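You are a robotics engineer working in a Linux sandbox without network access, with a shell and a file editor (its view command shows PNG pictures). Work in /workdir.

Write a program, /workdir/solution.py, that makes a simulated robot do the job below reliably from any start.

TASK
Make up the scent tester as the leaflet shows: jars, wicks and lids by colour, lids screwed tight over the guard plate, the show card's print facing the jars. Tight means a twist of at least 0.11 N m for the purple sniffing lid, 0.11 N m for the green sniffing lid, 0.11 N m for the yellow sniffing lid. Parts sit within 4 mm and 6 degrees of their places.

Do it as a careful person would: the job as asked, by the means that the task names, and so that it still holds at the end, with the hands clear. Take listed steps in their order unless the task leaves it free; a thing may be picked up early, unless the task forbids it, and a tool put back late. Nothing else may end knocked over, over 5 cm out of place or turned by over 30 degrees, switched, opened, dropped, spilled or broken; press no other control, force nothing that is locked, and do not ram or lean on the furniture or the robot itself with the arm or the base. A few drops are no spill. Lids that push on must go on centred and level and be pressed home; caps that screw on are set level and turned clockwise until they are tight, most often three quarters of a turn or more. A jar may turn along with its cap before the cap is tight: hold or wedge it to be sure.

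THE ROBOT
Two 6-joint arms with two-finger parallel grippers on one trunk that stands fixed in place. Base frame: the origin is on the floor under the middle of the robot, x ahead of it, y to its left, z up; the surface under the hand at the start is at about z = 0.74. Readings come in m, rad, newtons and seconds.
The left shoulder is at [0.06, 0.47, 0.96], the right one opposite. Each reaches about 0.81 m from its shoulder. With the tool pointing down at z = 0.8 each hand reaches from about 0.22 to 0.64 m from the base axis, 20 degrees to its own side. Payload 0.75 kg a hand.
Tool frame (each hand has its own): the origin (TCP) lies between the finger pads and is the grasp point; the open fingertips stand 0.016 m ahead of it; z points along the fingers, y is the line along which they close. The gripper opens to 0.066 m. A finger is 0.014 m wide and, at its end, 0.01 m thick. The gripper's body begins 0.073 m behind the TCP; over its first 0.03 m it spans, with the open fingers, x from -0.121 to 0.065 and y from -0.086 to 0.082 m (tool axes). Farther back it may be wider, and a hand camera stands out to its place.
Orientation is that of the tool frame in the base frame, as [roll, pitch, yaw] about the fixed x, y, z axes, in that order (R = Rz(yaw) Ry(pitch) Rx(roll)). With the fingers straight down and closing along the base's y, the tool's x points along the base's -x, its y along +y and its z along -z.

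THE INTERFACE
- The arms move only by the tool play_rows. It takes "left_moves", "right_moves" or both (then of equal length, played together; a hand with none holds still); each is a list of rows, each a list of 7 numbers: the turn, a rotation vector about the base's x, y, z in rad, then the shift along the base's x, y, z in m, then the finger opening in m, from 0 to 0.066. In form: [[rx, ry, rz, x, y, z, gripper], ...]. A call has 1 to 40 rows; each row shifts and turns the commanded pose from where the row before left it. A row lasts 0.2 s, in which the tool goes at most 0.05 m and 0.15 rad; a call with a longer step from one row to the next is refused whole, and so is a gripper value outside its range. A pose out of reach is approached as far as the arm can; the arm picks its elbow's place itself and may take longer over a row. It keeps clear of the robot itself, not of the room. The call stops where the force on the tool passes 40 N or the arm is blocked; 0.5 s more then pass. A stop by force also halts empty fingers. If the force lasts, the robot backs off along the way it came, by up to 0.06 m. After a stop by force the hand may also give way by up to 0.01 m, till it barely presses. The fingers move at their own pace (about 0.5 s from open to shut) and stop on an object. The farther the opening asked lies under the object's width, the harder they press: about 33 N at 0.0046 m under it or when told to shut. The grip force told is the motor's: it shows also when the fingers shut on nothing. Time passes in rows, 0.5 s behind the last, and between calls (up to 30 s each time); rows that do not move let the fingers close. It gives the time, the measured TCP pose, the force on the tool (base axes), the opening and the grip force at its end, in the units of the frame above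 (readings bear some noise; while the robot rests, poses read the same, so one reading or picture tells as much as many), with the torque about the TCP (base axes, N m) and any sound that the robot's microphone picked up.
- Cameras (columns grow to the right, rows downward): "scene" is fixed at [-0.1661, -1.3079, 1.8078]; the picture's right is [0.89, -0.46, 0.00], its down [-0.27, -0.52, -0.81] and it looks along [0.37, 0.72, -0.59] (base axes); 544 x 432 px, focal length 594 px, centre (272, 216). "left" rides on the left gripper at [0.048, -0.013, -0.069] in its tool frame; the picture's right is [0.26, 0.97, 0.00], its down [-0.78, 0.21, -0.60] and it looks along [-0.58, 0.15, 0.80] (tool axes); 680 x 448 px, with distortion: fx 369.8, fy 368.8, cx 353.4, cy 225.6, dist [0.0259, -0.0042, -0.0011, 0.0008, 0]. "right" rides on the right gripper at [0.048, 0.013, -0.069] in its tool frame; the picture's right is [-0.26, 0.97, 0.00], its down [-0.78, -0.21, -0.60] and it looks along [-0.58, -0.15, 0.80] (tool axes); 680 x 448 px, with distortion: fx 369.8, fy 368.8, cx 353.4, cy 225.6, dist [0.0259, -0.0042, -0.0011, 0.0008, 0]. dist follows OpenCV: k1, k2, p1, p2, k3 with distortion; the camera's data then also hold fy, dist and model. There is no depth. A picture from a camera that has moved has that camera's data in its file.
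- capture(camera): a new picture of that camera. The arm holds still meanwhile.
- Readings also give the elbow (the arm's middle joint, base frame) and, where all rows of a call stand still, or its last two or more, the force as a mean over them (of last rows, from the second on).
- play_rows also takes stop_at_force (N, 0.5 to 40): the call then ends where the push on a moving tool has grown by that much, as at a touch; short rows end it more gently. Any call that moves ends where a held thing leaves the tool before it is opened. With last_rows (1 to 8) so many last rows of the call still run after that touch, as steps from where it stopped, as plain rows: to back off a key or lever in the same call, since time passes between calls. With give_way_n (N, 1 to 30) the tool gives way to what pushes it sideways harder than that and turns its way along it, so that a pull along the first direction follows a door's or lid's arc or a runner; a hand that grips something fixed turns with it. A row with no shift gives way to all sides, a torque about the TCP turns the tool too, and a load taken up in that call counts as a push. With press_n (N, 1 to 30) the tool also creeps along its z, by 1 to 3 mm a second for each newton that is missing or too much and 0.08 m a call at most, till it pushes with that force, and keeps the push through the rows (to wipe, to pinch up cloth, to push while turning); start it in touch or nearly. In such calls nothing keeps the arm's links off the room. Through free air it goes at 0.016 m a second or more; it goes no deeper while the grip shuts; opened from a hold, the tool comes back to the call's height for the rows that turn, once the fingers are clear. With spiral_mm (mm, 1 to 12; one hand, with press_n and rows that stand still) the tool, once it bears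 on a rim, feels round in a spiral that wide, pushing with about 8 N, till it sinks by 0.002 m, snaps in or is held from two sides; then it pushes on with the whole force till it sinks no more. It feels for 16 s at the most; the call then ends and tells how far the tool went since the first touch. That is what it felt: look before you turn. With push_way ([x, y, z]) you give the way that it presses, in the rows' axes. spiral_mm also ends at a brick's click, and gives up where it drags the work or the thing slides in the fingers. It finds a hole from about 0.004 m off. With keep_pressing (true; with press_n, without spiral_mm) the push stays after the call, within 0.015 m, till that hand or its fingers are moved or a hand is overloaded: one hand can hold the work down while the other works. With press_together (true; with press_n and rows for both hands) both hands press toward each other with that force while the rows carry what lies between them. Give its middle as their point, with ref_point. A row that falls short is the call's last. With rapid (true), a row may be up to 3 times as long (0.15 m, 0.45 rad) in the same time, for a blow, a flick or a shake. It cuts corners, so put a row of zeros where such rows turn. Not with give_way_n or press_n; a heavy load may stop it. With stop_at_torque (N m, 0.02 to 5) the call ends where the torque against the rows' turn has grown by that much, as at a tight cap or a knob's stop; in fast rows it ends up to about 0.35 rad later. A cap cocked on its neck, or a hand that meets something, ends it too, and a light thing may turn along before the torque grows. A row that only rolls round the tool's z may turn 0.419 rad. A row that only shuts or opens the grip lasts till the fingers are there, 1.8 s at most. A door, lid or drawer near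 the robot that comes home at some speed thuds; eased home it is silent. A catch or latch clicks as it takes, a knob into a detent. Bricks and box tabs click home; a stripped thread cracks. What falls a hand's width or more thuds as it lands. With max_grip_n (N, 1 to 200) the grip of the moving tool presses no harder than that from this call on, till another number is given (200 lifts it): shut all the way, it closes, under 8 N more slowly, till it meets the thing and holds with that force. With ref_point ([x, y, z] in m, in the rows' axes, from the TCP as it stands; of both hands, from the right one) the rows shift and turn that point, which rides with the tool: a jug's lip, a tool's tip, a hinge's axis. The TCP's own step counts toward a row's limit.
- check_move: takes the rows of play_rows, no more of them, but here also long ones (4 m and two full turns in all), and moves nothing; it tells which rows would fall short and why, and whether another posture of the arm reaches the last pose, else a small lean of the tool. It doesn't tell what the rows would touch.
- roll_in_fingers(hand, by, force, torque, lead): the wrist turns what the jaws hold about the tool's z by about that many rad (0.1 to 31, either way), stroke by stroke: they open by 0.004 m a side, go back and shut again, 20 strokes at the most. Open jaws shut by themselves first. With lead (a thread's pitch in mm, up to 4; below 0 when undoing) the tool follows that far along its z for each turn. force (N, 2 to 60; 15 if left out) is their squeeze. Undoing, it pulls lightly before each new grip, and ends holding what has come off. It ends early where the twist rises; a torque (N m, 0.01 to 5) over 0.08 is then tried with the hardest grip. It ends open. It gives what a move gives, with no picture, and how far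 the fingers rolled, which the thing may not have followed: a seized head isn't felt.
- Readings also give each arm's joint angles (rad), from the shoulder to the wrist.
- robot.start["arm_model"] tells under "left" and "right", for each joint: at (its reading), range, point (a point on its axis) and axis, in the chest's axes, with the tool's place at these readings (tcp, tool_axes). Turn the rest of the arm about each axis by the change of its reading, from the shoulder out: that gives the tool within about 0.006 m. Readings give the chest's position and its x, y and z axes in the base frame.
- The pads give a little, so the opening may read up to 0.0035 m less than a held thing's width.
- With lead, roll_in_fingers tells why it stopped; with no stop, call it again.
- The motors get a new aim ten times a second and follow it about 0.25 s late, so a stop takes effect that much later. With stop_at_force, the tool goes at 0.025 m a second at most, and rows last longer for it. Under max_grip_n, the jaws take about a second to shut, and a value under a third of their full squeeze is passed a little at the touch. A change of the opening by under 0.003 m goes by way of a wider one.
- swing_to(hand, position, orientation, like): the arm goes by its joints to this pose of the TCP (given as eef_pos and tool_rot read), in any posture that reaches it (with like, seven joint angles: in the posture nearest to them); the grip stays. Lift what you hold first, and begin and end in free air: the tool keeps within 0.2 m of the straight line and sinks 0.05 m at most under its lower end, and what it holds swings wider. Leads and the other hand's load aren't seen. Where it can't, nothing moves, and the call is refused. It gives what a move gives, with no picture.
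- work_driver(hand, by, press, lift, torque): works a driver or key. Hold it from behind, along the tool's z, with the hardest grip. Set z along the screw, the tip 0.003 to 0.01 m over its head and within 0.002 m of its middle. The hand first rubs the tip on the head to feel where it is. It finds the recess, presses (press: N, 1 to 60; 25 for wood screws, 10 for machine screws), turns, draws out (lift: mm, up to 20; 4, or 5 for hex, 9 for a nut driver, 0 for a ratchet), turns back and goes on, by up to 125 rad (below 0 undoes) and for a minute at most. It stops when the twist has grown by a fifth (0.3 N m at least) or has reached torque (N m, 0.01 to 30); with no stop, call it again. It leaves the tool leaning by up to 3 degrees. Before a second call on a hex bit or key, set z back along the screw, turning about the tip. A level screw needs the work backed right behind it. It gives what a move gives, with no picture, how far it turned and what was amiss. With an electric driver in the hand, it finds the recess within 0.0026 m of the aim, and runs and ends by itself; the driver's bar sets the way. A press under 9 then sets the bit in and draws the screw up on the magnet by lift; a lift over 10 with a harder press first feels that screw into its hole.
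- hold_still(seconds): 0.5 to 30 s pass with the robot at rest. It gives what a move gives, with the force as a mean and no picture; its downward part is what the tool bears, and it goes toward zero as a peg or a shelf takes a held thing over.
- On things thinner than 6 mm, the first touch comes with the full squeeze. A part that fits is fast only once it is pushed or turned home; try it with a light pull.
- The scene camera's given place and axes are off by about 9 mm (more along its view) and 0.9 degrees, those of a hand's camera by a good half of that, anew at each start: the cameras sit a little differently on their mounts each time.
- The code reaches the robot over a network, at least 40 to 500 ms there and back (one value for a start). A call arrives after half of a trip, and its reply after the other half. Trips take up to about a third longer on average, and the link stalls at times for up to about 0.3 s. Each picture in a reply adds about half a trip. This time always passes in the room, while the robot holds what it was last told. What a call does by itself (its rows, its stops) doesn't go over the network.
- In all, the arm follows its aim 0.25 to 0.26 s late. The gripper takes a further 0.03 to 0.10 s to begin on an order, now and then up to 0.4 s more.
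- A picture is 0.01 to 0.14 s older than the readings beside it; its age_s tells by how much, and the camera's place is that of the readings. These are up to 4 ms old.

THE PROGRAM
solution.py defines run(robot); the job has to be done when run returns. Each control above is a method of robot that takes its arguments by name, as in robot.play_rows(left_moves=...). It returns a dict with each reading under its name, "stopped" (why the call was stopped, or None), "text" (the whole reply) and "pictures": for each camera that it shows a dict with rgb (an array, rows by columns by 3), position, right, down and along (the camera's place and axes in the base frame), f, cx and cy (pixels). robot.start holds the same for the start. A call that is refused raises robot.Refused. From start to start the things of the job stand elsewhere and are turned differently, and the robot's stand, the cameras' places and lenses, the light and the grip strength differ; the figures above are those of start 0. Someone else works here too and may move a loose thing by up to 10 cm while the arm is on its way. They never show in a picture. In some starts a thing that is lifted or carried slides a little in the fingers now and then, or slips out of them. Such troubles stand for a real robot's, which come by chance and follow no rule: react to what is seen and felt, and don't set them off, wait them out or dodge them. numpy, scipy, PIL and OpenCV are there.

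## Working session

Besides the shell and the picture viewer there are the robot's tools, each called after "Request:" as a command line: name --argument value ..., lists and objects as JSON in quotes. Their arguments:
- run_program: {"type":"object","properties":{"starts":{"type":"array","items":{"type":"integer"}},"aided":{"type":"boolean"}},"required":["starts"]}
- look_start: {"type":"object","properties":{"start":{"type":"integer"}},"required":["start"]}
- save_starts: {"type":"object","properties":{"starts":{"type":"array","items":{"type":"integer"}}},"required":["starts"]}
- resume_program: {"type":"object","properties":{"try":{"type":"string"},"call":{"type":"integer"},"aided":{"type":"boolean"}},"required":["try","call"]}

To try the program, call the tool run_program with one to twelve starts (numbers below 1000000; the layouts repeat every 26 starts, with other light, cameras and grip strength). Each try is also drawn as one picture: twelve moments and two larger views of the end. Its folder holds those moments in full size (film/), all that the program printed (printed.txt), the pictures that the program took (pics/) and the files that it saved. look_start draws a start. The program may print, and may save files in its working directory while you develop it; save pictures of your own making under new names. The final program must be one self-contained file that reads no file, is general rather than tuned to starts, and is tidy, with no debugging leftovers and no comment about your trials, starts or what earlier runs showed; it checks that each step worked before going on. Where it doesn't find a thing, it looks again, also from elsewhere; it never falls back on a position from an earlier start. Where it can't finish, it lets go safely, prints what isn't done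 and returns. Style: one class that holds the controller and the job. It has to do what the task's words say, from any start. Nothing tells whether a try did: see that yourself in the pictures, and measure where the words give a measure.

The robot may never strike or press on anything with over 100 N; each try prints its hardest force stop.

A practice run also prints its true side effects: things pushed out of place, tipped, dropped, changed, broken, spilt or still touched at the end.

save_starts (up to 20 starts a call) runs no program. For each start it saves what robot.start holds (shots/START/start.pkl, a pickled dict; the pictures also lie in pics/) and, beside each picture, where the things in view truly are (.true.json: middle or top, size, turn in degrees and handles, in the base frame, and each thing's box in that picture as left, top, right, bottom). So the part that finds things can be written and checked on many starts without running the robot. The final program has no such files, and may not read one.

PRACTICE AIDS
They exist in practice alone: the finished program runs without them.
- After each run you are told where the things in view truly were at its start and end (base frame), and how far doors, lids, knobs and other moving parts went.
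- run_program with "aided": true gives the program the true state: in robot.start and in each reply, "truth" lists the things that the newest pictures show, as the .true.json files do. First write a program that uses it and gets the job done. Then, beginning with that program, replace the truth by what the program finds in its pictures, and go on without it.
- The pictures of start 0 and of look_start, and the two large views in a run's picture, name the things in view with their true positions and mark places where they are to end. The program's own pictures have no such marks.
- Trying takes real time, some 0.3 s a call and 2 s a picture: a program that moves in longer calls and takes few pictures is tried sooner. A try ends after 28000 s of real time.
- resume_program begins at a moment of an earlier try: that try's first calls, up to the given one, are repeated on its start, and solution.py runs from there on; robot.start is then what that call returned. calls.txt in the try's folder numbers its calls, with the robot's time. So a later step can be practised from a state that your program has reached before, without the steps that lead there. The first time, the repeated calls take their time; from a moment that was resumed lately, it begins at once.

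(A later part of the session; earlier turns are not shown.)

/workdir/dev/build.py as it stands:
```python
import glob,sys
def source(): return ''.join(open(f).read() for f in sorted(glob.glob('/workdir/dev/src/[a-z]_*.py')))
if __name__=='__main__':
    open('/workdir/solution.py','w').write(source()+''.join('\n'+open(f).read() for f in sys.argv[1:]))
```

```bash
cd /workdir/dev; cat src/g_plan.py; cat dry.py
```

```text
    # ------------------------------------------------------------ planning

    def hand_cloud(self, hand):
        return apply(self.tool(hand), hand_points(round(self.arms[hand].opening, 3))[:, :3])

    def droop(self, hand):
        """How far a corner of a card that is held off its middle would sink if it swung in the fingers."""
        arm = self.arms[hand]
        return 1.2 * abs((inv(arm.grip) @ shift(z=PINCH))[0, 3]) if arm.held.kind == "card" else 0.0

    def moving_points(self, hand):
        arm = self.arms[hand]
        points = hand_points(round(max(arm.opening, arm.width), 3))
        if arm.held:
            form = arm.held.shape
            load = apply(arm.grip, np.vstack([form.corners[::1 + len(form.corners) // 40], form.edges.point[::12]]))
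            if self.droop(hand) > 5 * MM:
                load = np.vstack([load, load - self.droop(hand) * self.tool(hand)[2, :3]])
            points = np.vstack([points, np.c_[load, np.zeros(len(load))]])
        return points

    def gaps(self, tools, points, ignored, other_hand=None):
        """For each tool pose, the room between its points and the table, each thing and the other hand."""
        cloud, margin = apply(tools, points[:, :3]), 0.045
        obstacles = [(apply(thing.pose, thing.shape.corners), partial(clearance, pose=thing.pose, pieces=thing.shape.pieces))
                     for thing in self.others(ignored)]
        if other_hand is not None:
            obstacles.append((other_hand, lambda near: cKDTree(other_hand).query(near)[0] - 0.012))
        gaps = np.full((len(tools), len(obstacles) + 1), margin - points[:, 3].max())
        gaps[:, 0] = (cloud[..., 2] - TABLE - points[:, 3]).min(1)
        lowest, highest = cloud.min(0), cloud.max(0)
        for column, (corners, distance) in enumerate(obstacles, 1):
            low, high = corners.min(0) - margin, corners.max(0) + margin
            some = np.flatnonzero(((highest > low) & (lowest < high)).all(1))
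            rows, near = np.nonzero(((cloud[:, some] > low) & (cloud[:, some] < high)).all(2))
            if len(rows):
                np.minimum.at(gaps[:, column], rows, distance(cloud[rows, some[near]]) - points[some[near], 3])
        return gaps

    def strain(self, hand, tools):
        """How awkward tool poses are for an arm; infinite where it can't reach them."""
        joints = self.joints_for(hand, tools)
        margin = joint_margin(joints)
        return np.where(margin > 0, 0.12 / (abs(margin) + 0.04) + 0.12 * joints[..., 3] ** 2 + 0.06 * joints[..., 5] ** 2, np.inf)

    def grasp_cost(self, hand, thing, tools, opening):
        """The cost of holding a thing with these tool poses, with the ways there and away."""
        cost = self.strain(hand, tools)
        for away in (backed_off(tools), shift(z=thing.guide + 1.5 * HOVER) @ tools):
            cost[joint_margin(self.joints_for(hand, away)) < -0.02] = np.inf
        rows = np.flatnonzero(np.isfinite(cost))
        for part in np.array_split(rows, len(rows) // 200 + 1) if len(rows) else []:
            gaps = np.minimum(*(self.gaps(backed_off(tools[part], back), hand_points(round(opening, 3)), thing)
                                for back in (0, 0.6 * BACK_OFF)))
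            crowding = ((0.011 - gaps[:, 1:]).clip(0) / 0.006) ** 2
            cost[part] += np.where(gaps.min(1) > 0.5 * MM, crowding.sum(1), np.inf)
        return cost

    def holds(self, hand, thing):
        """The ways in which a hand can hold a thing: a row of tool poses for each family of grasps."""
        table = thing.grasps
        first = table.members[:, 0]
        return Record(hand=hand, tools=table.held[table.members], opening=table.opening[first], cost=table.cost[first], grasp=first)

    def present_hold(self, hand):
        arm = self.arms[hand]
        return Record(hand=hand, tools=arm.held.shape.alike[None] @ inv(arm.grip), opening=np.array([arm.opening + 0.012]),
                      cost=np.zeros(1), grasp=[None])

    def picks(self, hand, thing):
        """The holds, each with its best grasp on the thing as it lies, and that one's cost."""
        table, holds = thing.grasps, self.holds(hand, thing)
        pose = shift(z=max(TABLE - apply(thing.pose, thing.shape.corners)[:, 2].min(), 0)) @ thing.pose
        tools = pose @ table.pick
        failures = sum(norm(difference(tools, tried) * (1, 1, 1, 15, 15, 15), axis=1) < 0.35 for tried in thing.tried)
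        cost = table.cost + 1.5 * failures ** 2
        for opening in set(table.opening):
            rows = table.opening == opening
            cost[rows] += self.grasp_cost(hand, thing, tools[rows], opening)
        order = np.lexsort((cost, table.family))
        holds.grasp = order[np.unique(table.family[order], return_index=True)[1]]
        holds.cost = cost[holds.grasp]
        return holds

    def holding_costs(self, thing, pose, holds):
        """What each tool pose of the holds costs on the thing at a pose."""
        cost = np.full(holds.tools.shape[:2], np.inf)
        for opening in set(holds.opening):
            rows = (holds.opening == opening) & np.isfinite(holds.cost)
            tools = pose @ holds.tools[rows].reshape(-1, 4, 4)
            cost[rows] = self.grasp_cost(holds.hand, thing, tools, opening).reshape(-1, cost.shape[1]) if rows.any() else 0
        return cost

    def placing_costs(self, thing, holds):
        """The same at a part's place, where the camera should look down on the base.

        A lid needs room for a first twist, and the card goes in best when it is held by its middle."""
        goal = self.goal(thing)
        cost = self.holding_costs(thing, goal, holds)
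        if thing.kind == "lid":
            cost += np.minimum(np.roll(cost, 2, 1), 5)
        if thing.kind == "card":
            cost += ((holds.tools @ shift(z=PINCH))[..., 0, 3] / 0.022) ** 2
        cameras = shift(z=thing.guide + HOVER) @ goal @ holds.tools @ self.arms[holds.hand].mount
        x, y, z = np.moveaxis(apply(inv(cameras) @ self.base.pose, self.base.shape.edges.point[::8]), -1, 0)
        shown = ((abs(x) < 0.85 * z) & (y > -0.58 * z) & (y < -0.28 * z)).sum(-1)
        return cost + BLIND * (1 - shown / 25).clip(0) + 20 * (0.6 + holds.tools[..., 2, 2]).clip(0)

    @staticmethod
    def cheapest(legs, price):
        """The plan that goes straight, with the hold that costs least once price is added."""
        costs, holds = min(((holds.cost + price(holds).min(1), holds) for holds in legs), key=lambda option: option[0].min())
        return Record(cost=costs.min(), hand=holds.hand, grasp=holds.grasp[costs.argmin()], stop=None, taker=None)

    def free_places(self, thing, lying=False):
        """Places on the table where a thing can be set down between two holds, and how cramped each is."""
        form, step = thing.shape, 0.04 if lying else 0.02
        yaws = np.arange(0, 2 * np.pi / (1 if lying else form.symmetry), np.pi / (12 if thing.kind == "plate" else 6))
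        x, y, yaw = grid(np.arange(0.3, 0.7, step), np.arange(-0.4, 0.4, step), yaws)
        poses = shift(x, y, TABLE) @ turn("z", yaw) @ (thing.rests[1] if lying else np.eye(4))
        sides = ConvexHull(np.vstack([self.table_top, apply(self.base.pose, self.base.shape.corners)[:, :2]])).equations
        beyond = (apply(poses, form.corners[::1 + len(form.corners) // 40])[..., :2] @ sides[:, :2].T + sides[:, 2]).max((1, 2))
        poses, beyond = poses[beyond < 0.015], beyond[beyond < 0.015]
        points = apply(poses, form.edges.point[::4])
        room = np.min([clearance(points, other.pose, other.shape.pieces).min(1) for other in self.others(thing)], 0)
        cramped = 20 * (0.045 - room).clip(0) + 150 * (0.02 - room).clip(0) + 100 * beyond.clip(0)
        return poses[room > 0.009], cramped[room > 0.009]

    def plan_by_table(self, thing, firsts, seconds, best, lying=False):
        """Improves on the best plan, if it can, by a stop on the table between a first and a second hold."""
        stops, cramped = self.free_places(thing, lying)
        least = cramped + DETOUR
        for legs in (firsts, seconds) if len(stops) else ():
            least = least + np.min([(holds.cost + self.strain(holds.hand, stops[:, None, None] @ holds.tools).min(2)).min(1)
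                                    for holds in legs], 0)
        for count, stop in enumerate(np.argsort(least)[:120]):
            if best.cost <= least[stop] + 0.05 * count:
                break
            plan, onward = (self.cheapest(legs, partial(self.holding_costs, thing, stops[stop])) for legs in (firsts, seconds))
            plan.cost, plan.stop = plan.cost + onward.cost + cramped[stop] + DETOUR, stops[stop]
            best = min(best, plan, key=lambda plan: plan.cost)
        return best

    def shared_room(self, thing, giving, taking):
        """The room that two hands leave each other as one comes to a thing and the other leaves it."""
        points, distances = hand_points(OPEN), np.array([[0], [BACK_OFF / 2], [BACK_OFF]])
        return min(self.gaps(backed_off(moving, distances), points, thing, apply(still, points[:, :3])).min()
                   for moving, still in ((giving, taking), (taking, giving)))

    def plan_by_air(self, thing, firsts, seconds, best):
        """Improves on the best plan, if it can, by passing the thing from one hand to the other."""
        x, y, z, yaw = grid((0.36, 0.42), (-0.06, 0, 0.06), (0.12, 0.17), np.arange(0, 2 * np.pi, np.pi / 6))
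        stops = shift(x, y, TABLE + z) @ turn("z", yaw)
        low = 40 * (0.18 - z)
        for giver in firsts:
            taker = next(holds for holds in seconds if holds.hand != giver.hand)
            giving, taking = (holds.cost + self.strain(holds.hand, stops[:, None] @ holds.tools[:, 0]) for holds in (giver, taker))
            costs = giving[:, :, None] + taking[:, None] + low[:, None, None] + DETOUR
            wrists = [apply(holds.tools[:, 0], [(0, 0, -0.07)])[:, 0] for holds in (giver, taker)]
            totals = np.where(norm(wrists[0][:, None] - wrists[1], axis=2) > 0.125, costs.min(0), np.inf)
            for given, taken in zip(*np.unravel_index(totals.argsort(None)[:1500], totals.shape)):
                if totals[given, taken] >= best.cost:
                    break
                stop = stops[costs[:, given, taken].argmin()]
                tool = stop @ taker.tools[taken]
                room = self.shared_room(thing, stop @ giver.tools[given, 0], tool[0])
                cost = totals[given, taken] + (max(0.03 - room, 0) / 0.01) ** 2
                if room > 0.01 and cost < best.cost and np.isfinite(self.grasp_cost(taker.hand, thing, tool, OPEN)[0]):
                    best = Record(cost=cost, hand=giver.hand, grasp=giver.grasp[given], stop=stop, taker=taker.grasp[taken])
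        return best

    def plan(self, thing):
        """The hand and the grasp that take a part home, or to a stop on its way where it is grasped anew.

        A toppled part may first have to be laid down another way round. With no way at all, the cost is infinite."""
        holder = self.holder_of(thing)
        firsts = [self.present_hold(holder)] if holder else [self.picks(hand, thing) for hand in HANDS]
        seconds = [self.holds(hand, thing) for hand in HANDS]
        for holds in seconds:
            holds.cost = holds.cost + self.placing_costs(thing, holds).min(1)
        best = self.cheapest(firsts, partial(self.placing_costs, thing))
        best.cost += thing.misses ** 2 if holder else 0
        if best.cost > sum(min(holds.cost.min() for holds in legs) for legs in (firsts, seconds)) + DETOUR + 1:
            if thing.kind != "card":
                best = self.plan_by_table(thing, firsts, seconds, best)
            if thing.kind == "card" or thing.kind == "plate" and best.cost > 8 * DETOUR:
                best = self.plan_by_air(thing, firsts, seconds, best)
        if np.isinf(best.cost) and len(thing.rests) > 1:
            for holds in seconds:
                holds.cost = np.where(holds.tools[:, 0, 2, 2] < -0.55, np.minimum(holds.cost, 4 * DETOUR), holds.cost)
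            best = self.plan_by_table(thing, firsts, seconds, best, lying=True)
        return best

    def plan_stroke(self, lid):
        """The hand that best turns a lid, and its tool poses through one clockwise stroke, from the lid's foot."""
        options = []
        for hand, tilt in product(HANDS, TILTS[(TILTS >= 0) & (TILTS < 0.7)]):
            azimuths = azimuth_from(hand, lid.pose[:3, 3]) + np.arange(2.5, -2.55, -0.1)
            stroke = shift(z=(10.5 + 3 * np.sin(tilt)) * MM) @ pointing_down(azimuths, tilt) @ shift(z=-PINCH)
            cost = self.grasp_cost(hand, lid, shift(*(self.base.pose @ lid.home)[:3, 3]) @ stroke, 0.056)
            bounds = np.flatnonzero(np.diff(np.r_[0, cost < 1.6, 0])).reshape(-1, 2)
            options += [(40 / (end - start - 1) + (tilt / 0.45) ** 2 + cost[start:end].mean(), hand, stroke[start:end])
                        for start, end in bounds if end - start > 5]
        if not options:
            raise RuntimeError(f"no hand has room to turn the {lid.name}")
        return min(options, key=lambda option: option[0])[1:]

    def plan_onlooker(self, hand, thing, descent=0.0):
        """A tool pose from which a free hand sees the face of a thing that the other one is to lower by a descent."""
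        target, other = thing.pose[:3, 3] + (0.015 - descent) * UP, self.hand_cloud(OTHER[hand])
        tools = self.viewpoints(hand, target, (0.24, 0.28, 0.32))
        tools = tools[self.gaps(tools, hand_points(OPEN), None, np.vstack([other, other - descent * UP])).min(1) > 0.03]
        if not len(tools):
            raise RuntimeError(f"the {hand} hand has no room to look at the {thing.name}")
        sight = (tools @ self.arms[hand].mount)[:, :3, 3] - target
        distance = norm(sight, axis=1)
        facing = sight @ thing.pose[:3, :3] @ thing.shape.face / distance
        merit = np.minimum(abs(facing), 0.6) + 0.1 * (facing > 0) - abs(sight[:, 2] / distance - 0.65) - 1.5 * distance
        return tools[(merit - 0.1 * self.strain(hand, tools)).argmax()]
"""kinematic dry run: no vision, perfect joints; reports predicted gaps on the ways and reach shortfalls"""
from t_plan import *
import glob
CAL=[pickle.load(open(sorted(glob.glob(d+'/ck_*.pkl'))[1],'rb'))['arms'] for d in sorted(glob.glob('/workdir/runs/030_*'))]
class Dry(ScentTester):
    def play(s,hand,aims,rest=2,**o):
        a=s.arms[hand]
        if len(aims): a.aim=aims[-1]
        a.opening=a.width if a.width>0 else s.next_width
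    def follow(s,hand,W,pace=0.04,free=True):
        a=s.arms[hand]; W=np.array(W); L=limited(hand,W,-0.06); way=np.vstack([a.joints,L])
        short=norm(s.tool(hand,W)[:,:3,3]-s.tool(hand,L)[:,:3,3],axis=1).max()
        S=np.vstack([np.linspace(p,q,int(abs(q-p).max()/0.02)+2) for p,q in zip(way,way[1:])])
        if s.travelling:
            g=s.gaps(s.tool(hand,S),s.moving_points(hand),a.held,s.hand_cloud(OTHER[hand])); ends=g[[0,-1]].min(0); m=g.min(0)
            bad=(m<np.minimum(ends-.002,.010)); names=['table']+[t.name for t in s.others(a.held)]+['hand']
            if bad.any(): s.notes.append('%s/%s%s gap %s'%(s.now,hand[0],'+' if a.held else '',[(names[k],round(m[k]/MM),round(ends[k]/MM)) for k in np.flatnonzero(bad)]))
        a.joints=a.aim=L[-1]
        if a.held: a.held.pose=s.tool(hand)@a.grip
    def travel(s,hand,goal):
        s.travelling=True; ScentTester.travel(s,hand,goal); s.travelling=False; s.short(hand,goal,'travel',.012)
    def slide(s,hand,goal,**k): ScentTester.slide(s,hand,goal,**k); s.short(hand,goal,'slide',.004)
    def short(s,hand,goal,n,lim):
        e=norm(s.error(hand,goal)[3:])
        if e>lim: s.notes.append('%s/%s %s short %d'%(s.now,hand[0],n,e/MM))
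    def look(s,hand): return None
    def sight(s,*a): pass
    def watch(s,*a): pass
    def second_view(s,*a): pass
    def measure_held(s,*a,**k): pass
    def check_seat(s,hand,part,*a): s.put(s.base,s.base.pose)
    def wrist_torque(s,hand): return 1.0*(s.lid.turned>12.5)
    def grasp(s,hand,thing,g):
        s.next_width=thing.grasps.width[g]-MM; ScentTester.grasp(s,hand,thing,g); s.arms[hand].held.pose=s.tool(hand)@s.arms[hand].grip
        G=thing.grasps; s.txt+='%s%d%s'%(hand[0].upper(),tilt(G.held[g]),'x%d'%((G.held[g]@shift(z=PINCH))[0,3]/MM) if thing.kind=='card' else '')
    def screw(s,lid):
        h,S=s.plan_stroke(lid); s.park(OTHER[h]); s.travel(h,backed_off(shift(*lid.pose[:3,3])@S[0],.03)); s.arms[h].joints=s.joints_for(h,backed_off(shift(*lid.pose[:3,3])@S[len(S)//2])); lid.tight=True; lid.seat=lid.home@shift(z=-.005)
        lid.seat=lid.home
def perturb(j,rng,amount):
    for t in [j.base]+j.parts:
        for k in range(30):
            P=shift(*rng.normal(0,.012*amount,2))@t.pose@turn('z',rng.normal(0,(.15 if t.kind in('plate','card') else .5)*amount))
            pts=apply(P,t.shape.edges.point)
            if min(clearance(pts,o.pose,o.shape.pieces).min() for o in j.others(t) if o.kind!='holder' or t.kind!='card')>(.03 if t.kind=='card' else .015) and pts[:,0].min()>j.table_top[:,0].min()-.02: j.put(t,P); break
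def dry(n,only=None):
    rng=np.random.default_rng(n); j=scene(n%26); j.__class__=Dry; c=CAL[n%len(CAL)]
    for h in HANDS:
        for k in ('mount','offsets','root'): setattr(j.arms[h],k,c[h][k])
    if n>=52: perturb(j,rng,1.0)
    j.notes=[]; j.travelling=False; j.txt=''; t0=time.time()
    for p in j.parts:
        j.now=p.name[0]+p.kind[0]
        if only and p.kind not in only: p.seat=p.home; p.pose=j.base.pose@p.home; p.tight=True; continue
        j.txt+=' '+j.now+':'
        for k in range(9):
            if j.is_done(p): break
            try: j.advance(p)
            except RuntimeError as e: j.notes.append(j.now+' !! '+str(e)); break
        else: j.notes.append(j.now+' endless')
        if not j.is_done(p): break
    for h in HANDS: j.now='end'; j.park(h)
    print(n,j.txt,'%.0fs'%(time.time()-t0)); 
    for x in j.notes: print('     ',x)
    sys.stdout.flush(); return j
if __name__=='__main__':
    only=sys.argv[1].split(',') if sys.argv[1]!='all' else None
    for n in map(int,sys.argv[2:]): dry(n,only)
```

```bash
cd /workdir/dev; python3 build.py hooks.py; (OMP_NUM_THREADS=1 nohup python3 dry.py all $(seq 0 25) > /tmp/dry_a.txt 2>&1 &); (OMP_NUM_THREADS=1 nohup python3 dry.py all $(seq 52 90) > /tmp/dry_b.txt 2>&1 &); cat lg.sh sumry.sh; grep -n "card" /workdir/runs/030_start51/log.txt | tail -40
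```

```text
#!/bin/bash
# usage: lg.sh RUN FROM TO [exclude-regex]
sed -E 's/ +/ /g; s/^ //; s/\[ /[/g; s/-0\.0\b/0/g; s/ 0\.0\b/ 0/g; s/\[0\.0\b/[0/g' /workdir/runs/$1/log.txt | awk -v a=$2 -v b=$3 '($1+0>=a && $1+0<=b)||(($1=="!!"||$1=="STOP"||$1=="SOUND") && $2>=a && $2<=b)' | grep -vE "${4:-XXXX}" | cut -d' ' -f1,2,4- | cut -c1-150
#!/bin/bash
# usage: sumry.sh RUNNO [max lines]
for d in /workdir/runs/$1_start*; do echo "== $(basename $d) $(tail -1 $d/calls.txt | cut -d' ' -f1-3)"; grep -E '^!!|STOP|SOUND|Error|sink.*(False|n=[1-9])' $d/log.txt | sed -E 's/ +/ /g; s/ p[0-9]+ [0-9.]+ sink//' | cut -c1-150 | head -${2:-14}; done
731: 681 p162 1674.3 locate card 0.0 
732: 681 p162 1674.3 locate_fallen card False share 0.31 met 302 n14
743: 699 p170 1730.0 locate card 0.0 
744: 699 p170 1730.0 locate_fallen card False share 0.31 met 214 n9
745:!! 699 p170 advance the card is nowhere to be seen [base 0.85/1130][card 0.06/510]
757: 717 p178 1776.0 locate card 0.0 
758: 717 p178 1776.0 locate_fallen card False share 0.16 met 78 n13
769: 735 p186 1826.8 locate card 0.0 
770: 735 p186 1826.8 locate_fallen card False share 0.32 met 312 n14
781: 753 p194 1880.1 locate card 0.0 
782: 753 p194 1880.1 locate_fallen card False share 0.31 met 215 n9
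783:!! 753 p194 advance the card is nowhere to be seen [base 0.86/1144][card 0.06/509]
795: 771 p202 1929.0 locate card 0.0 
796: 771 p202 1929.0 locate_fallen card False share 0.32 met 243 n13
807: 789 p210 1980.5 locate card 0.0 
808: 789 p210 1980.5 locate_fallen card False share 0.32 met 304 n14
819: 807 p218 2036.4 locate card 0.0 
820: 807 p218 2036.4 locate_fallen card False share 0.33 met 234 n9
821:!! 807 p218 advance the card is nowhere to be seen [base 0.91/1125][card 0.10/507]
833: 825 p226 2084.4 locate card 0.0 
834: 825 p226 2084.4 locate_fallen card False share 0.15 met 113 n13
845: 843 p234 2135.7 locate card 0.0 
846: 843 p234 2135.7 locate_fallen card False share 0.32 met 312 n14
857: 861 p242 2193.5 locate card 0.0 
858: 861 p242 2193.5 locate_fallen card False share 0.31 met 221 n9
859:!! 861 p242 advance the card is nowhere to be seen [base 0.83/1149][card 0.15/509]
871: 879 p250 2243.6 locate card 0.0 
872: 879 p250 2243.6 locate_fallen card False share 0.14 met 57 n13
883: 897 p258 2297.3 locate card 0.0 
884: 897 p258 2297.3 locate_fallen card False share 0.33 met 324 n14
895: 915 p266 2352.4 locate card 0.0 
896: 915 p266 2352.4 locate_fallen card False share 0.30 met 215 n9
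897:!! 915 p266 advance the card is nowhere to be seen [base 0.86/1116][card 0.15/508]
909: 933 p274 2401.7 locate card 0.0 
910: 933 p274 2401.7 locate_fallen card False share 0.14 met 106 n13
921: 951 p282 2454.0 locate card 0.0 
922: 951 p282 2454.0 locate_fallen card False share 0.33 met 317 n14
933: 969 p290 2510.1 locate card 0.0 
934: 969 p290 2510.1 locate_fallen card False share 0.30 met 213 n9
935:!! 969 p290 advance the card is nowhere to be seen [base 0.86/1123][card 0.07/507]
```

```bash
cd /workdir/dev; grep -n "== card" /workdir/runs/030_start51/log.txt; ./lg.sh 030_start51 560 650 'solve|XXXX' | sed -n 1,90p; ls /workdir/runs/030_start51 | head -40; cat rv.py
```

```text
565: 490 p109 1205.2 plan ======== card right cost 13.0 air tilt -15 w 3 sq False
578: 500 p112 1236.2 plan ======== card right cost 9.2 air held
596: 516 p117 1276.2 plan ======== card left cost 1.1 direct held
642: 569 p132 1393.0 plan ======== card left cost 1.4 direct tilt 23 w 3 sq True
655: 579 p135 1430.9 plan ======== card left cost 0.6 direct held
684: 616 p142 1516.7 plan ======== card left cost 1.8 direct held
697: 631 p144 1551.3 plan ======== card left cost inf direct held
561 p128 travel left r[0 0.1 0.3] t[-1.3 0.2 -0.4] q[0.30 -0.54 2.21 -0.05 1.43 0.29]
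562 p128 travel right r[0.3 0 0.3] t[0.3 -1.4 1.3] q[0.88 0.14 1.62 -0.02 1.33 0.31]
564 p129 travel right r[-0.4 0.2 0.2] t[2.1 0.2 -0.9] q[0.50 0.01 1.70 0.06 1.55 0.41]
566 p130 travel right r[0.1 0 -0.4] t[0.8 1.2 0.6] q[0.49 0.37 1.30 0.06 1.36 -0.32]
568 p131 travel right r[0.2 0 0] t[-0.5 -0.7 0.2] q[0.58 0.47 1.14 -0.12 1.50 1.09]
569 p132 locate card 0.4138551506972559 [487.95 -51.33 746.51] -41 up 1.0
569 p132 locate_fallen card r[-4.0 -5.5 0.7] t[10.7 58.3 19.3] share 0.85 met 396 n15
569 p132 advance CK card done False cpu 147
569 p132 plan ======== card left cost 1.4 direct tilt 23 w 3 sq True
570 p132 travel right r[-0.2 0.4 -0.2] t[0 -2.4 -1.6] q[0.25 -0.54 2.20 0.02 1.51 0.25]
571 p132 travel left r[-0.3 0 0.1] t[3.3 -1.7 0.8] q[0.92 0.75 1.00 -0.07 0.85 0.20]
572 p133 sight card share 0.95 met 138 n1 r[1.6 0.2 0] t[0.1 0.7 4.3] seat r[-2.9 -4.3 0.1] t[10.3 0.8 11.6]
573 p133 slide r[0.1 -0.2 -0.3] t[1.4 -0.9 0.8] Fz -1
574 p133 settle r[0.3 0.3 0] t[0.3 0.5 -1.8]
575 p134 sight card share 0.90 met 128 n1 r[0.1 0 0.2] t[-0.8 0 -0.1] seat r[-2.9 -4.2 0.1] t[9.7 0.2 11.6]
576 p134 slide r[-0.1 -0.1 0.1] t[0.6 -0.7 -0.2] Fz 2
576 p134 settle r[-0.1 -0.1 0.1] t[0.7 -0.9 -1.1]
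577 p134 fingers 0 -> 1.7 27.1N
578 p134 slide r[0.1 -0.1 -0.1] t[0.4 0.5 -2.0] Fz -5
579 p135 measure_held card share 0.82 met 36 n1 r[0.4 -1.3 -0.4] t[-0.3 0.1 -0.8]
579 p135 advance CK card done False cpu 148
579 p135 plan ======== card left cost 0.6 direct held
580 p135 travel left r[-0.2 0 0] t[0.7 0.6 0.8] q[0.95 0.99 0.54 -0.13 1.21 0.21]
581 p135 travel right r[0 -0.1 -0.4] t[-0.5 0.5 0.8] q[0.79 0.04 1.95 -0.19 0.73 -0.58]
582 p136 sight base share 1.00 met 56 n1 r[0 0.1 0.2] t[0.9 0.7 1.1]
583 p137 measure_held card share 0.81 met 35 n23 r[-2.1 -0.5 0.8] t[1.9 -3.2 3.6]
585 p137 settle r[0 0.1 0] t[-0.7 0.6 -2.3]
586 p138 sight base share 1.00 met 55 n1 r[0 0 0] t[-0.1 -0.2 0]
587 p139 measure_held card share 0.84 met 38 n17 r[0.1 -0.2 0.1] t[3.1 0.2 -0.7]
588 p139 settle r[0.2 0.2 0.1] t[0.2 -0.2 2.3]
589 p140 sight base share 1.00 met 53 n1 r[0 0 0] t[-0.6 0.7 -0.1]
589 p140 sight card share 0.84 met 38 n2 r[0 0 0] t[0 0 0]
594 p140 settle r[0.2 0 0.2] t[-0.8 1.5 -3.2]
595 p141 sight base share 1.00 met 54 n1 r[0 0 0] t[0 -0.1 0.1]
595 p141 sight card share 0.70 met 32 n2 r[-0.4 0.4 -0.1] t[-0.7 -0.8 0]
600 p141 settle r[-0.4 -0.3 0] t[0.9 -0.9 3.1]
601 p142 sight base share 1.00 met 54 n1 r[0 0 -0.1] t[0.2 0.4 0]
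601 p142 sight card share 0.84 met 38 n2 r[0.4 -0.4 0] t[0.7 0.8 0]
606 p142 settle r[0.2 0 0.1] t[-0.2 1.3 0.6]
607 p142 slide r[0.5 0.5 0.1] t[-1.6 1.9 -8.9] Fz 1
608 p142 sink card to -3 True n=1 (2.4 -2.8 5.5) (-2.1 1.4 -4.3)
609 p142 slide r[0.4 0.3 -0.1] t[-1.7 1.7 -6.6] Fz 2
610 p142 sink card to -8 True n=1 (2.3 -2.5 -1.3) (-2.2 1.0 -9.2)
611 p142 slide r[0.5 0.2 0.1] t[-0.7 1.8 -8.9] Fz 7
614 p142 sink card to -18 False n=3 (1.2 -2.7 -9.0) (1.3 -2.2 -9.3) (-0.2 -0.5 -9.3) (-0.7 -0.3 -9.5)
614 p142 lower card False 6.5
615 p142 slide r[0.4 0.7 0] t[-1.7 1.5 -10.2] Fz -3
!! 615 advance the card won't go into its place [base 1.00/54][card 0.84/45]
616 p142 slide r[-3.8 -3.0 0.1] t[6.9 -8.8 31.5] Fz -2
616 p142 recover ok
616 p142 plan ======== card left cost 1.8 direct held
617 p142 travel right r[0 0.2 0.3] t[-0.3 -0.6 -1.0] q[0.24 -0.53 2.20 0.02 1.51 0.25]
618 p142 travel left r[-1.8 -1.3 0] t[3.3 -5.2 15.1] q[0.92 1.03 0.50 -0.08 1.25 0.18]
619 p142 travel right r[0.2 -0.2 -0.1] t[0.7 0.6 0.3] q[0.63 0.23 1.83 0.20 0.65 -1.32]
620 p143 sight base share 0.97 met 87 n1 r[0.1 0 0.1] t[0.7 -1.5 -0.6]
621 p144 measure_held card share 0.80 met 33 n16 r[1.2 -6.2 -0.3] t[-1.8 2.3 0.3]
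STOP 625 in row 8 (left hand): the force on the tool passed its limit at 41 N (the readings are from after the stop); the commanded pose is now the me
626 p144 anchor left True [0.02 6.50 26.88 0.07 -17.18 0.03]
!! 626 play the left arm was stopped: stopped in row 8 (left hand): the force on the tool passed its limit at 41 N (the readings are from after the st
627 p144 slide r[-10.6 -8.5 0.1] t[27.1 -32.4 69.7] Fz 1
629 p144 fingers 66.0 -> 65.8 0.0N
631 p144 fingers 66.0 -> 65.8 0.1N
631 p144 recover ok
631 p144 plan ======== card left cost inf direct held
632 p144 travel right r[0.2 0.3 0] t[-1.2 0.6 -6.0] q[0.24 -0.53 2.18 0.01 1.53 0.25]
633 p144 travel left r[-0.1 0 0] t[1.6 -0.8 0.6] q[0.60 0.53 1.44 -0.06 0.87 0.08]
634 p145 measure_held card share 0.84 met 32 n8 r[0.2 -9.0 -0.9] t[-0.2 0.8 -1.5]
636 p145 settle r[-0.1 -0.1 -0.1] t[0.9 -1.7 2.0]
637 p145 slide r[0.3 0.5 0.4] t[-2.3 1.2 -5.7] Fz 9
639 p145 fingers 17.7 -> 17.7 0.1N
641 p145 fingers 66.0 -> 66.1 0.0N
642 p146 locate card 0 
!! 642 sight the card isn't where it was [card 0.19/155]
644 p146 fingers 66.0 -> 66.1 0.2N
646 p146 fingers 66.0 -> 66.1 0.2N
646 p146 recover ok
647 p146 travel left r[-0.1 -0.1 -0.1] t[-1.1 0 1.2] q[1.05 0.31 1.34 -0.09 1.36 0.46]
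649 p147 travel left r[-0.1 0.2 -0.1] t[-2.4 1.4 -1.0] q[0.74 0.14 1.50 0.00 1.54 0.64]
calls.txt
ck_0036.pkl
ck_0054.pkl
ck_0065.pkl
ck_0074.pkl
ck_0083.pkl
ck_0095.pkl
ck_0106.pkl
ck_0118.pkl
ck_0128.pkl
ck_0137.pkl
ck_0147.pkl
ck_0160.pkl
ck_0171.pkl
ck_0185.pkl
ck_0194.pkl
ck_0206.pkl
ck_0215.pkl
ck_0230.pkl
ck_0239.pkl
ck_0253.pkl
ck_0264.pkl
ck_0276.pkl
ck_0329.pkl
ck_0340.pkl
ck_0353.pkl
ck_0408.pkl
ck_0418.pkl
ck_0433.pkl
ck_0490.pkl
ck_0500.pkl
ck_0516.pkl
ck_0569.pkl
ck_0579.pkl
film
film.png
log.txt
pics
plays.pkl
printed.txt
import build,pickle,glob,sys,time
exec(build.source())
np.set_printoptions(linewidth=200,formatter={'float':lambda v:'%6.2f'%v})
def st(v): return 'r[%5.1f %5.1f %5.1f] t[%6.1f %6.1f %6.1f]' % (*(v[:3] / DEG), *(v[3:] / MM))
THINGS=make_things()
def state(arms,poses,seats):
    j=ScentTester.__new__(ScentTester); j.things={n:Record(**vars(t)) for n,t in THINGS.items()}
    for n,t in j.things.items(): t.pose=poses.get(n); t.seat=seats.get(n)
    j.parts=[t for t in j.things.values() if t.grasps]; j.base=j.things['base']
    j.unsurveyed=False; j.calibrated=any(a.get("calibrated",poses.get("card") is not None) for a in arms.values()); j.arms={h:Record(**a) for h,a in arms.items()}
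    for a in j.arms.values(): a.held=j.things[a.held] if a.held else None
    return j
def ck(run,tag):
    c=pickle.load(open('/workdir/runs/%s/ck_%s.pkl'%(run,tag),'rb')); j=state(c['arms'],c['poses'],c['seats']); j.table_top=c.get('table_top'); return j
def view(run,p):
    d=pickle.load(open('/workdir/runs/%s/v/%03d.pkl'%(run,p),'rb')); j=state(d['arms'],d['poses'],d['seats'])
    F=[f for f in sorted(glob.glob('/workdir/runs/%s/pics/*.png'%run),key=lambda f:int(f.split('/')[-1].split('_')[0])) if '/000_' not in f]
    N=len(glob.glob('/workdir/runs/%s/v/*.pkl'%run))
    w=Record(hand=d['hand'],raw=cv2.imread(F[len(F)-N+p-1])[...,::-1].copy(),joints=d['joints'],distortion=d['distortion'],focal=d['focal'],centre=d['centre']); j.develop(w); return j,w
def draw(j,w,fits=(),z=2,names=()):
    im=cv2.resize((255*np.clip(w.rgb[...,::-1]/230,0,1)**.7).astype(np.uint8),None,fx=z,fy=z,interpolation=cv2.INTER_CUBIC)
    for c in cv2.findContours(cv2.resize((w.open>.5).astype(np.uint8),None,fx=z,fy=z),cv2.RETR_LIST,cv2.CHAIN_APPROX_NONE)[0]: cv2.polylines(im,[c],True,(255,200,0),1)
    dot=lambda u,c:cv2.circle(im,tuple(int(16*((a+.5)*z-.5)) for a in u),20,c,-1,cv2.LINE_AA,4)
    for t,f in list(fits)+[(j.things[n],None) for n in names]:
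        P=t.pose if f is None else f.pose; i=j.visible_edges(t,P,w)[0]; ok=set()
        if f is not None and f.expected:
            k=0
            for tr in f.traces:
                if tr[0] is w: ok=set(tr[4][abs(f.miss[k:k+len(tr[4])])<1])
                k+=len(tr[4])
        for a,u in zip(i,pixels_of(w,P,t.shape.edges.point[i])): dot(u,(0,255,0) if a in ok else (0,0,255))
    return im
def auto(run,p,z=2,crop=None,extra=()):
    j,w=view(run,p); fits=[]; h=w.hand
    for a in j.arms.values():
        if a.held: fits.append((a.held,j.fit(a.held,[w],a.held.pose,IN_FINGERS*(1 if a is j.arms[h] else 2),j.tool(h if a is j.arms[h] else OTHER[h])@shift(z=PINCH))))
    for n in ['base']+list(extra):
        if j.things[n].pose is not None: fits.append((j.things[n],j.fit(j.things[n],[w],j.things[n].pose,NEAR)))
    print(run,p,[(t.name,round(f.share,2),f.met) for t,f in fits]); im=draw(j,w,fits,z)
    return im if crop is None else im[crop[2]*z:crop[3]*z,crop[0]*z:crop[1]*z]
def sheet(ims,cols=2):
    ims=ims+[0*ims[0]]*(-len(ims)%cols); cv2.imwrite('/tmp/o.png',np.vstack([np.hstack(ims[i:i+cols]) for i in range(0,len(ims),cols)]))
```

```bash
cd /workdir/dev; ./lg.sh 030_start51 490 560 'solve|XXXX|travel' | sed -n 1,70p; cat /tmp/dry_a.txt /tmp/dry_b.txt
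```

```text
490 p109 sight base share 1.00 met 245 n1 r[0 0 -0.1] t[0.7 0 0.4]
490 p109 sight yellow lid share 1.00 met 68 n2 r[0.3 0.5 0] t[-0.1 -0.3 0.6] seat r[0.5 0.1 0] t[0.8 0.1 1.4]
490 p109 advance CK yellow lid done True cpu 119
490 p109 plan ======== card right cost 13.0 air tilt -15 w 3 sq False
493 p110 sight card share 0.98 met 80 n1 r[-0.2 0.8 -0.1] t[-0.9 3.0 0]
494 p110 slide r[0.1 0.5 -0.1] t[0.6 -0.9 -1.1] Fz 4
494 p110 settle r[0.1 0.5 -0.1] t[0.5 -0.8 -2.1]
495 p111 sight card share 0.98 met 88 n1 r[0 0 -0.1] t[0.6 -2.9 -0.1]
496 p111 slide r[0.1 0.4 0.1] t[-0.4 0.7 -0.7] Fz 4
496 p111 settle r[0.1 0.4 0.1] t[-0.5 0.8 -1.6]
497 p111 fingers 0 -> 1.9 26.8N
498 p111 slide r[-0.2 -0.9 0.1] t[0.9 0.2 9.5] Fz 1
500 p112 measure_held card share 1.00 met 48 n1 r[-0.1 -0.3 -0.3] t[-0.1 -0.4 0.6]
500 p112 advance CK card done False cpu 125
500 p112 plan ======== card right cost 9.2 air held
504 p114 measure_held card share 1.00 met 45 n2 r[0 0 0] t[2.0 0 0.9]
504 p114 sight card share 1.00 met 158 n3 r[-0.2 0.2 0.3] t[-0.2 0.4 0.3]
506 p115 sight card share 1.00 met 118 n1 r[0.3 0.1 -0.4] t[-0.4 0.3 -0.1]
507 p115 slide r[0.4 0.1 -0.1] t[-1.2 0.4 0.4] Fz 2
507 p115 settle r[0.4 0.1 -0.1] t[-1.0 0.3 -0.6]
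508 p116 sight card share 1.00 met 113 n1 r[0 -0.1 0] t[0 -0.2 -0.1]
509 p116 slide r[0.3 0.1 -0.5] t[-0.1 0.2 -0.4] Fz 4
509 p116 settle r[0.3 0.1 -0.5] t[0.1 0 -1.3]
510 p116 fingers 0 -> 2.1 27.1N
512 p116 fingers 18.1 -> 18.0 0.0N
514 p116 fingers 66.0 -> 65.8 0.0N
516 p117 measure_held card share 1.00 met 39 n1 r[0 -0.1 -0.1] t[0 -0.1 0]
516 p117 advance CK card done False cpu 126
516 p117 plan ======== card left cost 1.1 direct held
519 p118 sight base share 0.84 met 147 n1 r[0.1 0 0] t[-0.1 -0.1 0]
520 p119 measure_held card share 1.00 met 41 n3 r[2.4 0.5 1.1] t[-0.7 -0.7 0]
521 p119 slide r[-0.2 0 0] t[0.4 -0.7 0.8] Fz 2
521 p119 settle r[-0.2 0 0] t[0.4 -1.1 1.0]
522 p120 sight base share 0.90 met 66 n1 r[-0.1 0 0.1] t[0.6 -0.2 0.3]
523 p121 measure_held card share 1.00 met 41 n3 r[-1.4 -0.2 -0.8] t[0 0.4 -0.7]
524 p121 settle r[0 -0.2 0] t[0.8 -0.6 0.8]
525 p122 sight base share 0.95 met 70 n1 r[0 0 0] t[0.3 0.3 0]
525 p122 sight card share 1.00 met 41 n2 r[0.1 -0.1 -0.1] t[0.1 0.1 0]
530 p122 settle r[-0.1 0 0.2] t[1.3 -0.8 0]
531 p123 sight base share 0.86 met 57 n1 r[0 0 0.1] t[0.3 0.2 0]
531 p123 sight card share 1.00 met 41 n2 r[0.4 -0.4 0.2] t[0.8 0.9 0]
532 p123 settle r[0.1 0.1 -0.3] t[-0.1 -0.1 -1.0]
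533 p123 slide r[0 0.5 0.4] t[-1.0 0 -1.6] Fz 4
534 p123 sink card to -3 True n=1 (1.6 -0.4 -1.5) (0.5 0.8 -3.3)
535 p123 slide r[0 0.3 0.2] t[-0.4 -0.7 -4.5] Fz 7
536 p123 sink card to -8 True n=1 (0.8 0.5 -3.3) (1.9 -0.1 -5.8)
537 p123 slide r[0.8 0.8 0] t[-3.4 1.1 -9.0] Fz 6
538 p123 sink card to -18 True n=1 (4.7 -2.5 -7.8) (-0.2 2.2 -15.5)
538 p123 lower card True 0.5
540 p123 fingers 18.1 -> 18.3 0.1N
542 p123 fingers 66.0 -> 65.8 0.1N
543 p124 sight base share 0.94 met 45 n1 r[0 0 0] t[-1.1 -0.5 -0.6]
543 p124 locate card 0 
!! 543 sight the card isn't where it was [base 0.94/48][card 0.14/112]
545 p124 fingers 66.0 -> 65.8 0.1N
547 p124 fingers 66.0 -> 65.8 0.0N
549 p124 fingers 66.0 -> 65.8 0.0N
551 p124 fingers 66.0 -> 65.8 0.1N
551 p124 recover ok
```

```bash
cd /workdir/dev; cat ed.py; cat /tmp/dry_a.txt /tmp/dry_b.txt; cat air.py drop.py | head -60
```

```text
def sub(f, old, new, n=1):
    f=f if '/' in f else '/workdir/dev/src/'+f
    s=open(f).read(); assert s.count(old)>=1, (f, old); open(f,'w').write(s.replace(old,new,n))
def between(f, a, b, new):
    f=f if '/' in f else '/workdir/dev/src/'+f
    s=open(f).read(); i=s.index(a); j=s.index(b,i) if b else len(s); open(f,'w').write(s[:i]+new+s[j:])
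0  pj:L38 gj:R30 yj:L7R0 pw:L23 gw:L52 yw:L7R7 pp:R7R7 pl:R7 gl:R7 yl:R0 cc:R7x0 43s
1  pj:L15 gj:L0 yj:L7 pw:L7 gw:L7 yw:L7 pp:L30 pl:R38 gl:R23 yl:R7 cc:R38x0 6s
2  pj:L0 gj:L7 yj:L23 pw:L0 gw:L7 yw:L15 pp:L15L7 pl:R30 gl:R15 yl:R7 cc:R45x11 20s
3  pj:L23 gj:L23 yj:L15 pw:L30 gw:L38 yw:L23 pp:R15R0 pl:R0 gl:R15 yl:R15 cc:R0x0 28s
4  pj:L38 gj:L23 yj:L38 pw:L30 gw:L23 yw:L7 pp:R15R7 pl:R0 gl:R7 yl:R23 cc:R52x66L23x-55 33s
52  pj:L45 gj:R30 yj:L7R7 pw:L30 gw:L52 yw:L38 pp:R7R7 pl:R7 gl:R7 yl:R0 cc:R7x0 36s
53  pj:L15 gj:L0 yj:L7 pw:L7 gw:L7 yw:L7 pp:L30 pl:R23 gl:R15 yl:R7 cc:R45x44L-30x-10 9s
54  pj:L0 gj:L7 yj:L23 pw:L-7 gw:L7 yw:L23 pp:L15L7 pl:R23 gl:R15 yl:R15 cc:R45x44L-30x-10 23s
55  pj:L38 gj:L38 yj:L30 pw:L30 gw:L45 yw:L30 pp:R15R0 pl:R0 gl:R15 yl:R15 cc:R0x0 30s
56  pj:L30 gj:L15 yj:L38 pw:L30 gw:L15 yw:L7 pp:L15L15 pl:R7 gl:R7 yl:R7 cc:R-30x0 31s
_pbt = ScentTester.plan_by_table
ScentTester.plan_by_table = lambda s, t, f, se, best, **k: best if t.kind == 'plate' else _pbt(s, t, f, se, best, **k)
def run(robot):
    robot = Counting(robot); s = ScentTester(robot)
    def go():
        ready = s.persist(s.calibrate, lambda: s.calibrated, 3)
        for part in s.parts[:7]:
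            ready = s.persist(partial(s.advance, part), partial(s.is_done, part), 6); print(part.name, ready)
            if not ready: break
    guarded(robot, go)
DROPPED = {}
_play1 = ScentTester.play
def make_drop(names, seed, stop_after):
    def travel(s, hand, goal):
        a = s.arms[hand]
        s.dropping = bool(a.held and DROPPED.get(a.held.name, 0) < names.get(a.held.name, 0) and norm(goal[:2, 3] - s.tool(hand)[:2, 3]) > 0.05)
        _travel1(s, hand, goal)
    def play(s, hand, aims, rest=2, **options):
        a = s.arms[hand]
        if getattr(s, 'dropping', 0) and len(aims) > 3:
            s.dropping = False; DROPPED[a.held.name] = DROPPED.get(a.held.name, 0) + 1
            rng = np.random.default_rng(int(1e6 * abs(aims[0][0])) + seed); P = forward(hand, np.array(aims))[:, :3, 3]
            way = np.r_[0, np.cumsum(norm(np.diff(P[:, :2], axis=0), axis=1))]; k = int(np.searchsorted(way, rng.uniform(.1, 1) * way[-1]))
            real = s.robot.play_rows; w = min(a.opening + 0.006, OPEN); log('DROP', a.held.name, k, len(aims), (s.tool(hand, aims[min(k, len(aims) - 1)]) @ a.grip)[:3, 3] / MM)
            def rows(**kw):
                R = kw[hand + '_moves'] = [list(r) for r in kw[hand + '_moves']] + [[0.] * 7] * 4; R[:] = [list(r) for r in R][:40]
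                for r in R[k:k + 3]: r[6] = w
                del s.robot.play_rows; return real(**kw)
            s.robot.play_rows = rows
        _play1(s, hand, aims, rest=rest, **options)
    _travel1 = ScentTester.travel; ScentTester.travel, ScentTester.play = travel, play
def run(robot):
    robot = Counting(robot); s = ScentTester(robot)
    make_drop({'purple jar': 1, 'green jar': 1, 'yellow jar': 1, 'purple wick': 1, 'yellow wick': 1, 'plate': 1}, 0, None)
    s.parts_all = s.parts
    def go():
        ready = s.persist(s.calibrate, lambda: s.calibrated, 3)
        for part in s.parts[:7]:
            ready = s.persist(partial(s.advance, part), partial(s.is_done, part), 6); print(part.name, ready)
            if not ready: break
    guarded(robot, go)
```

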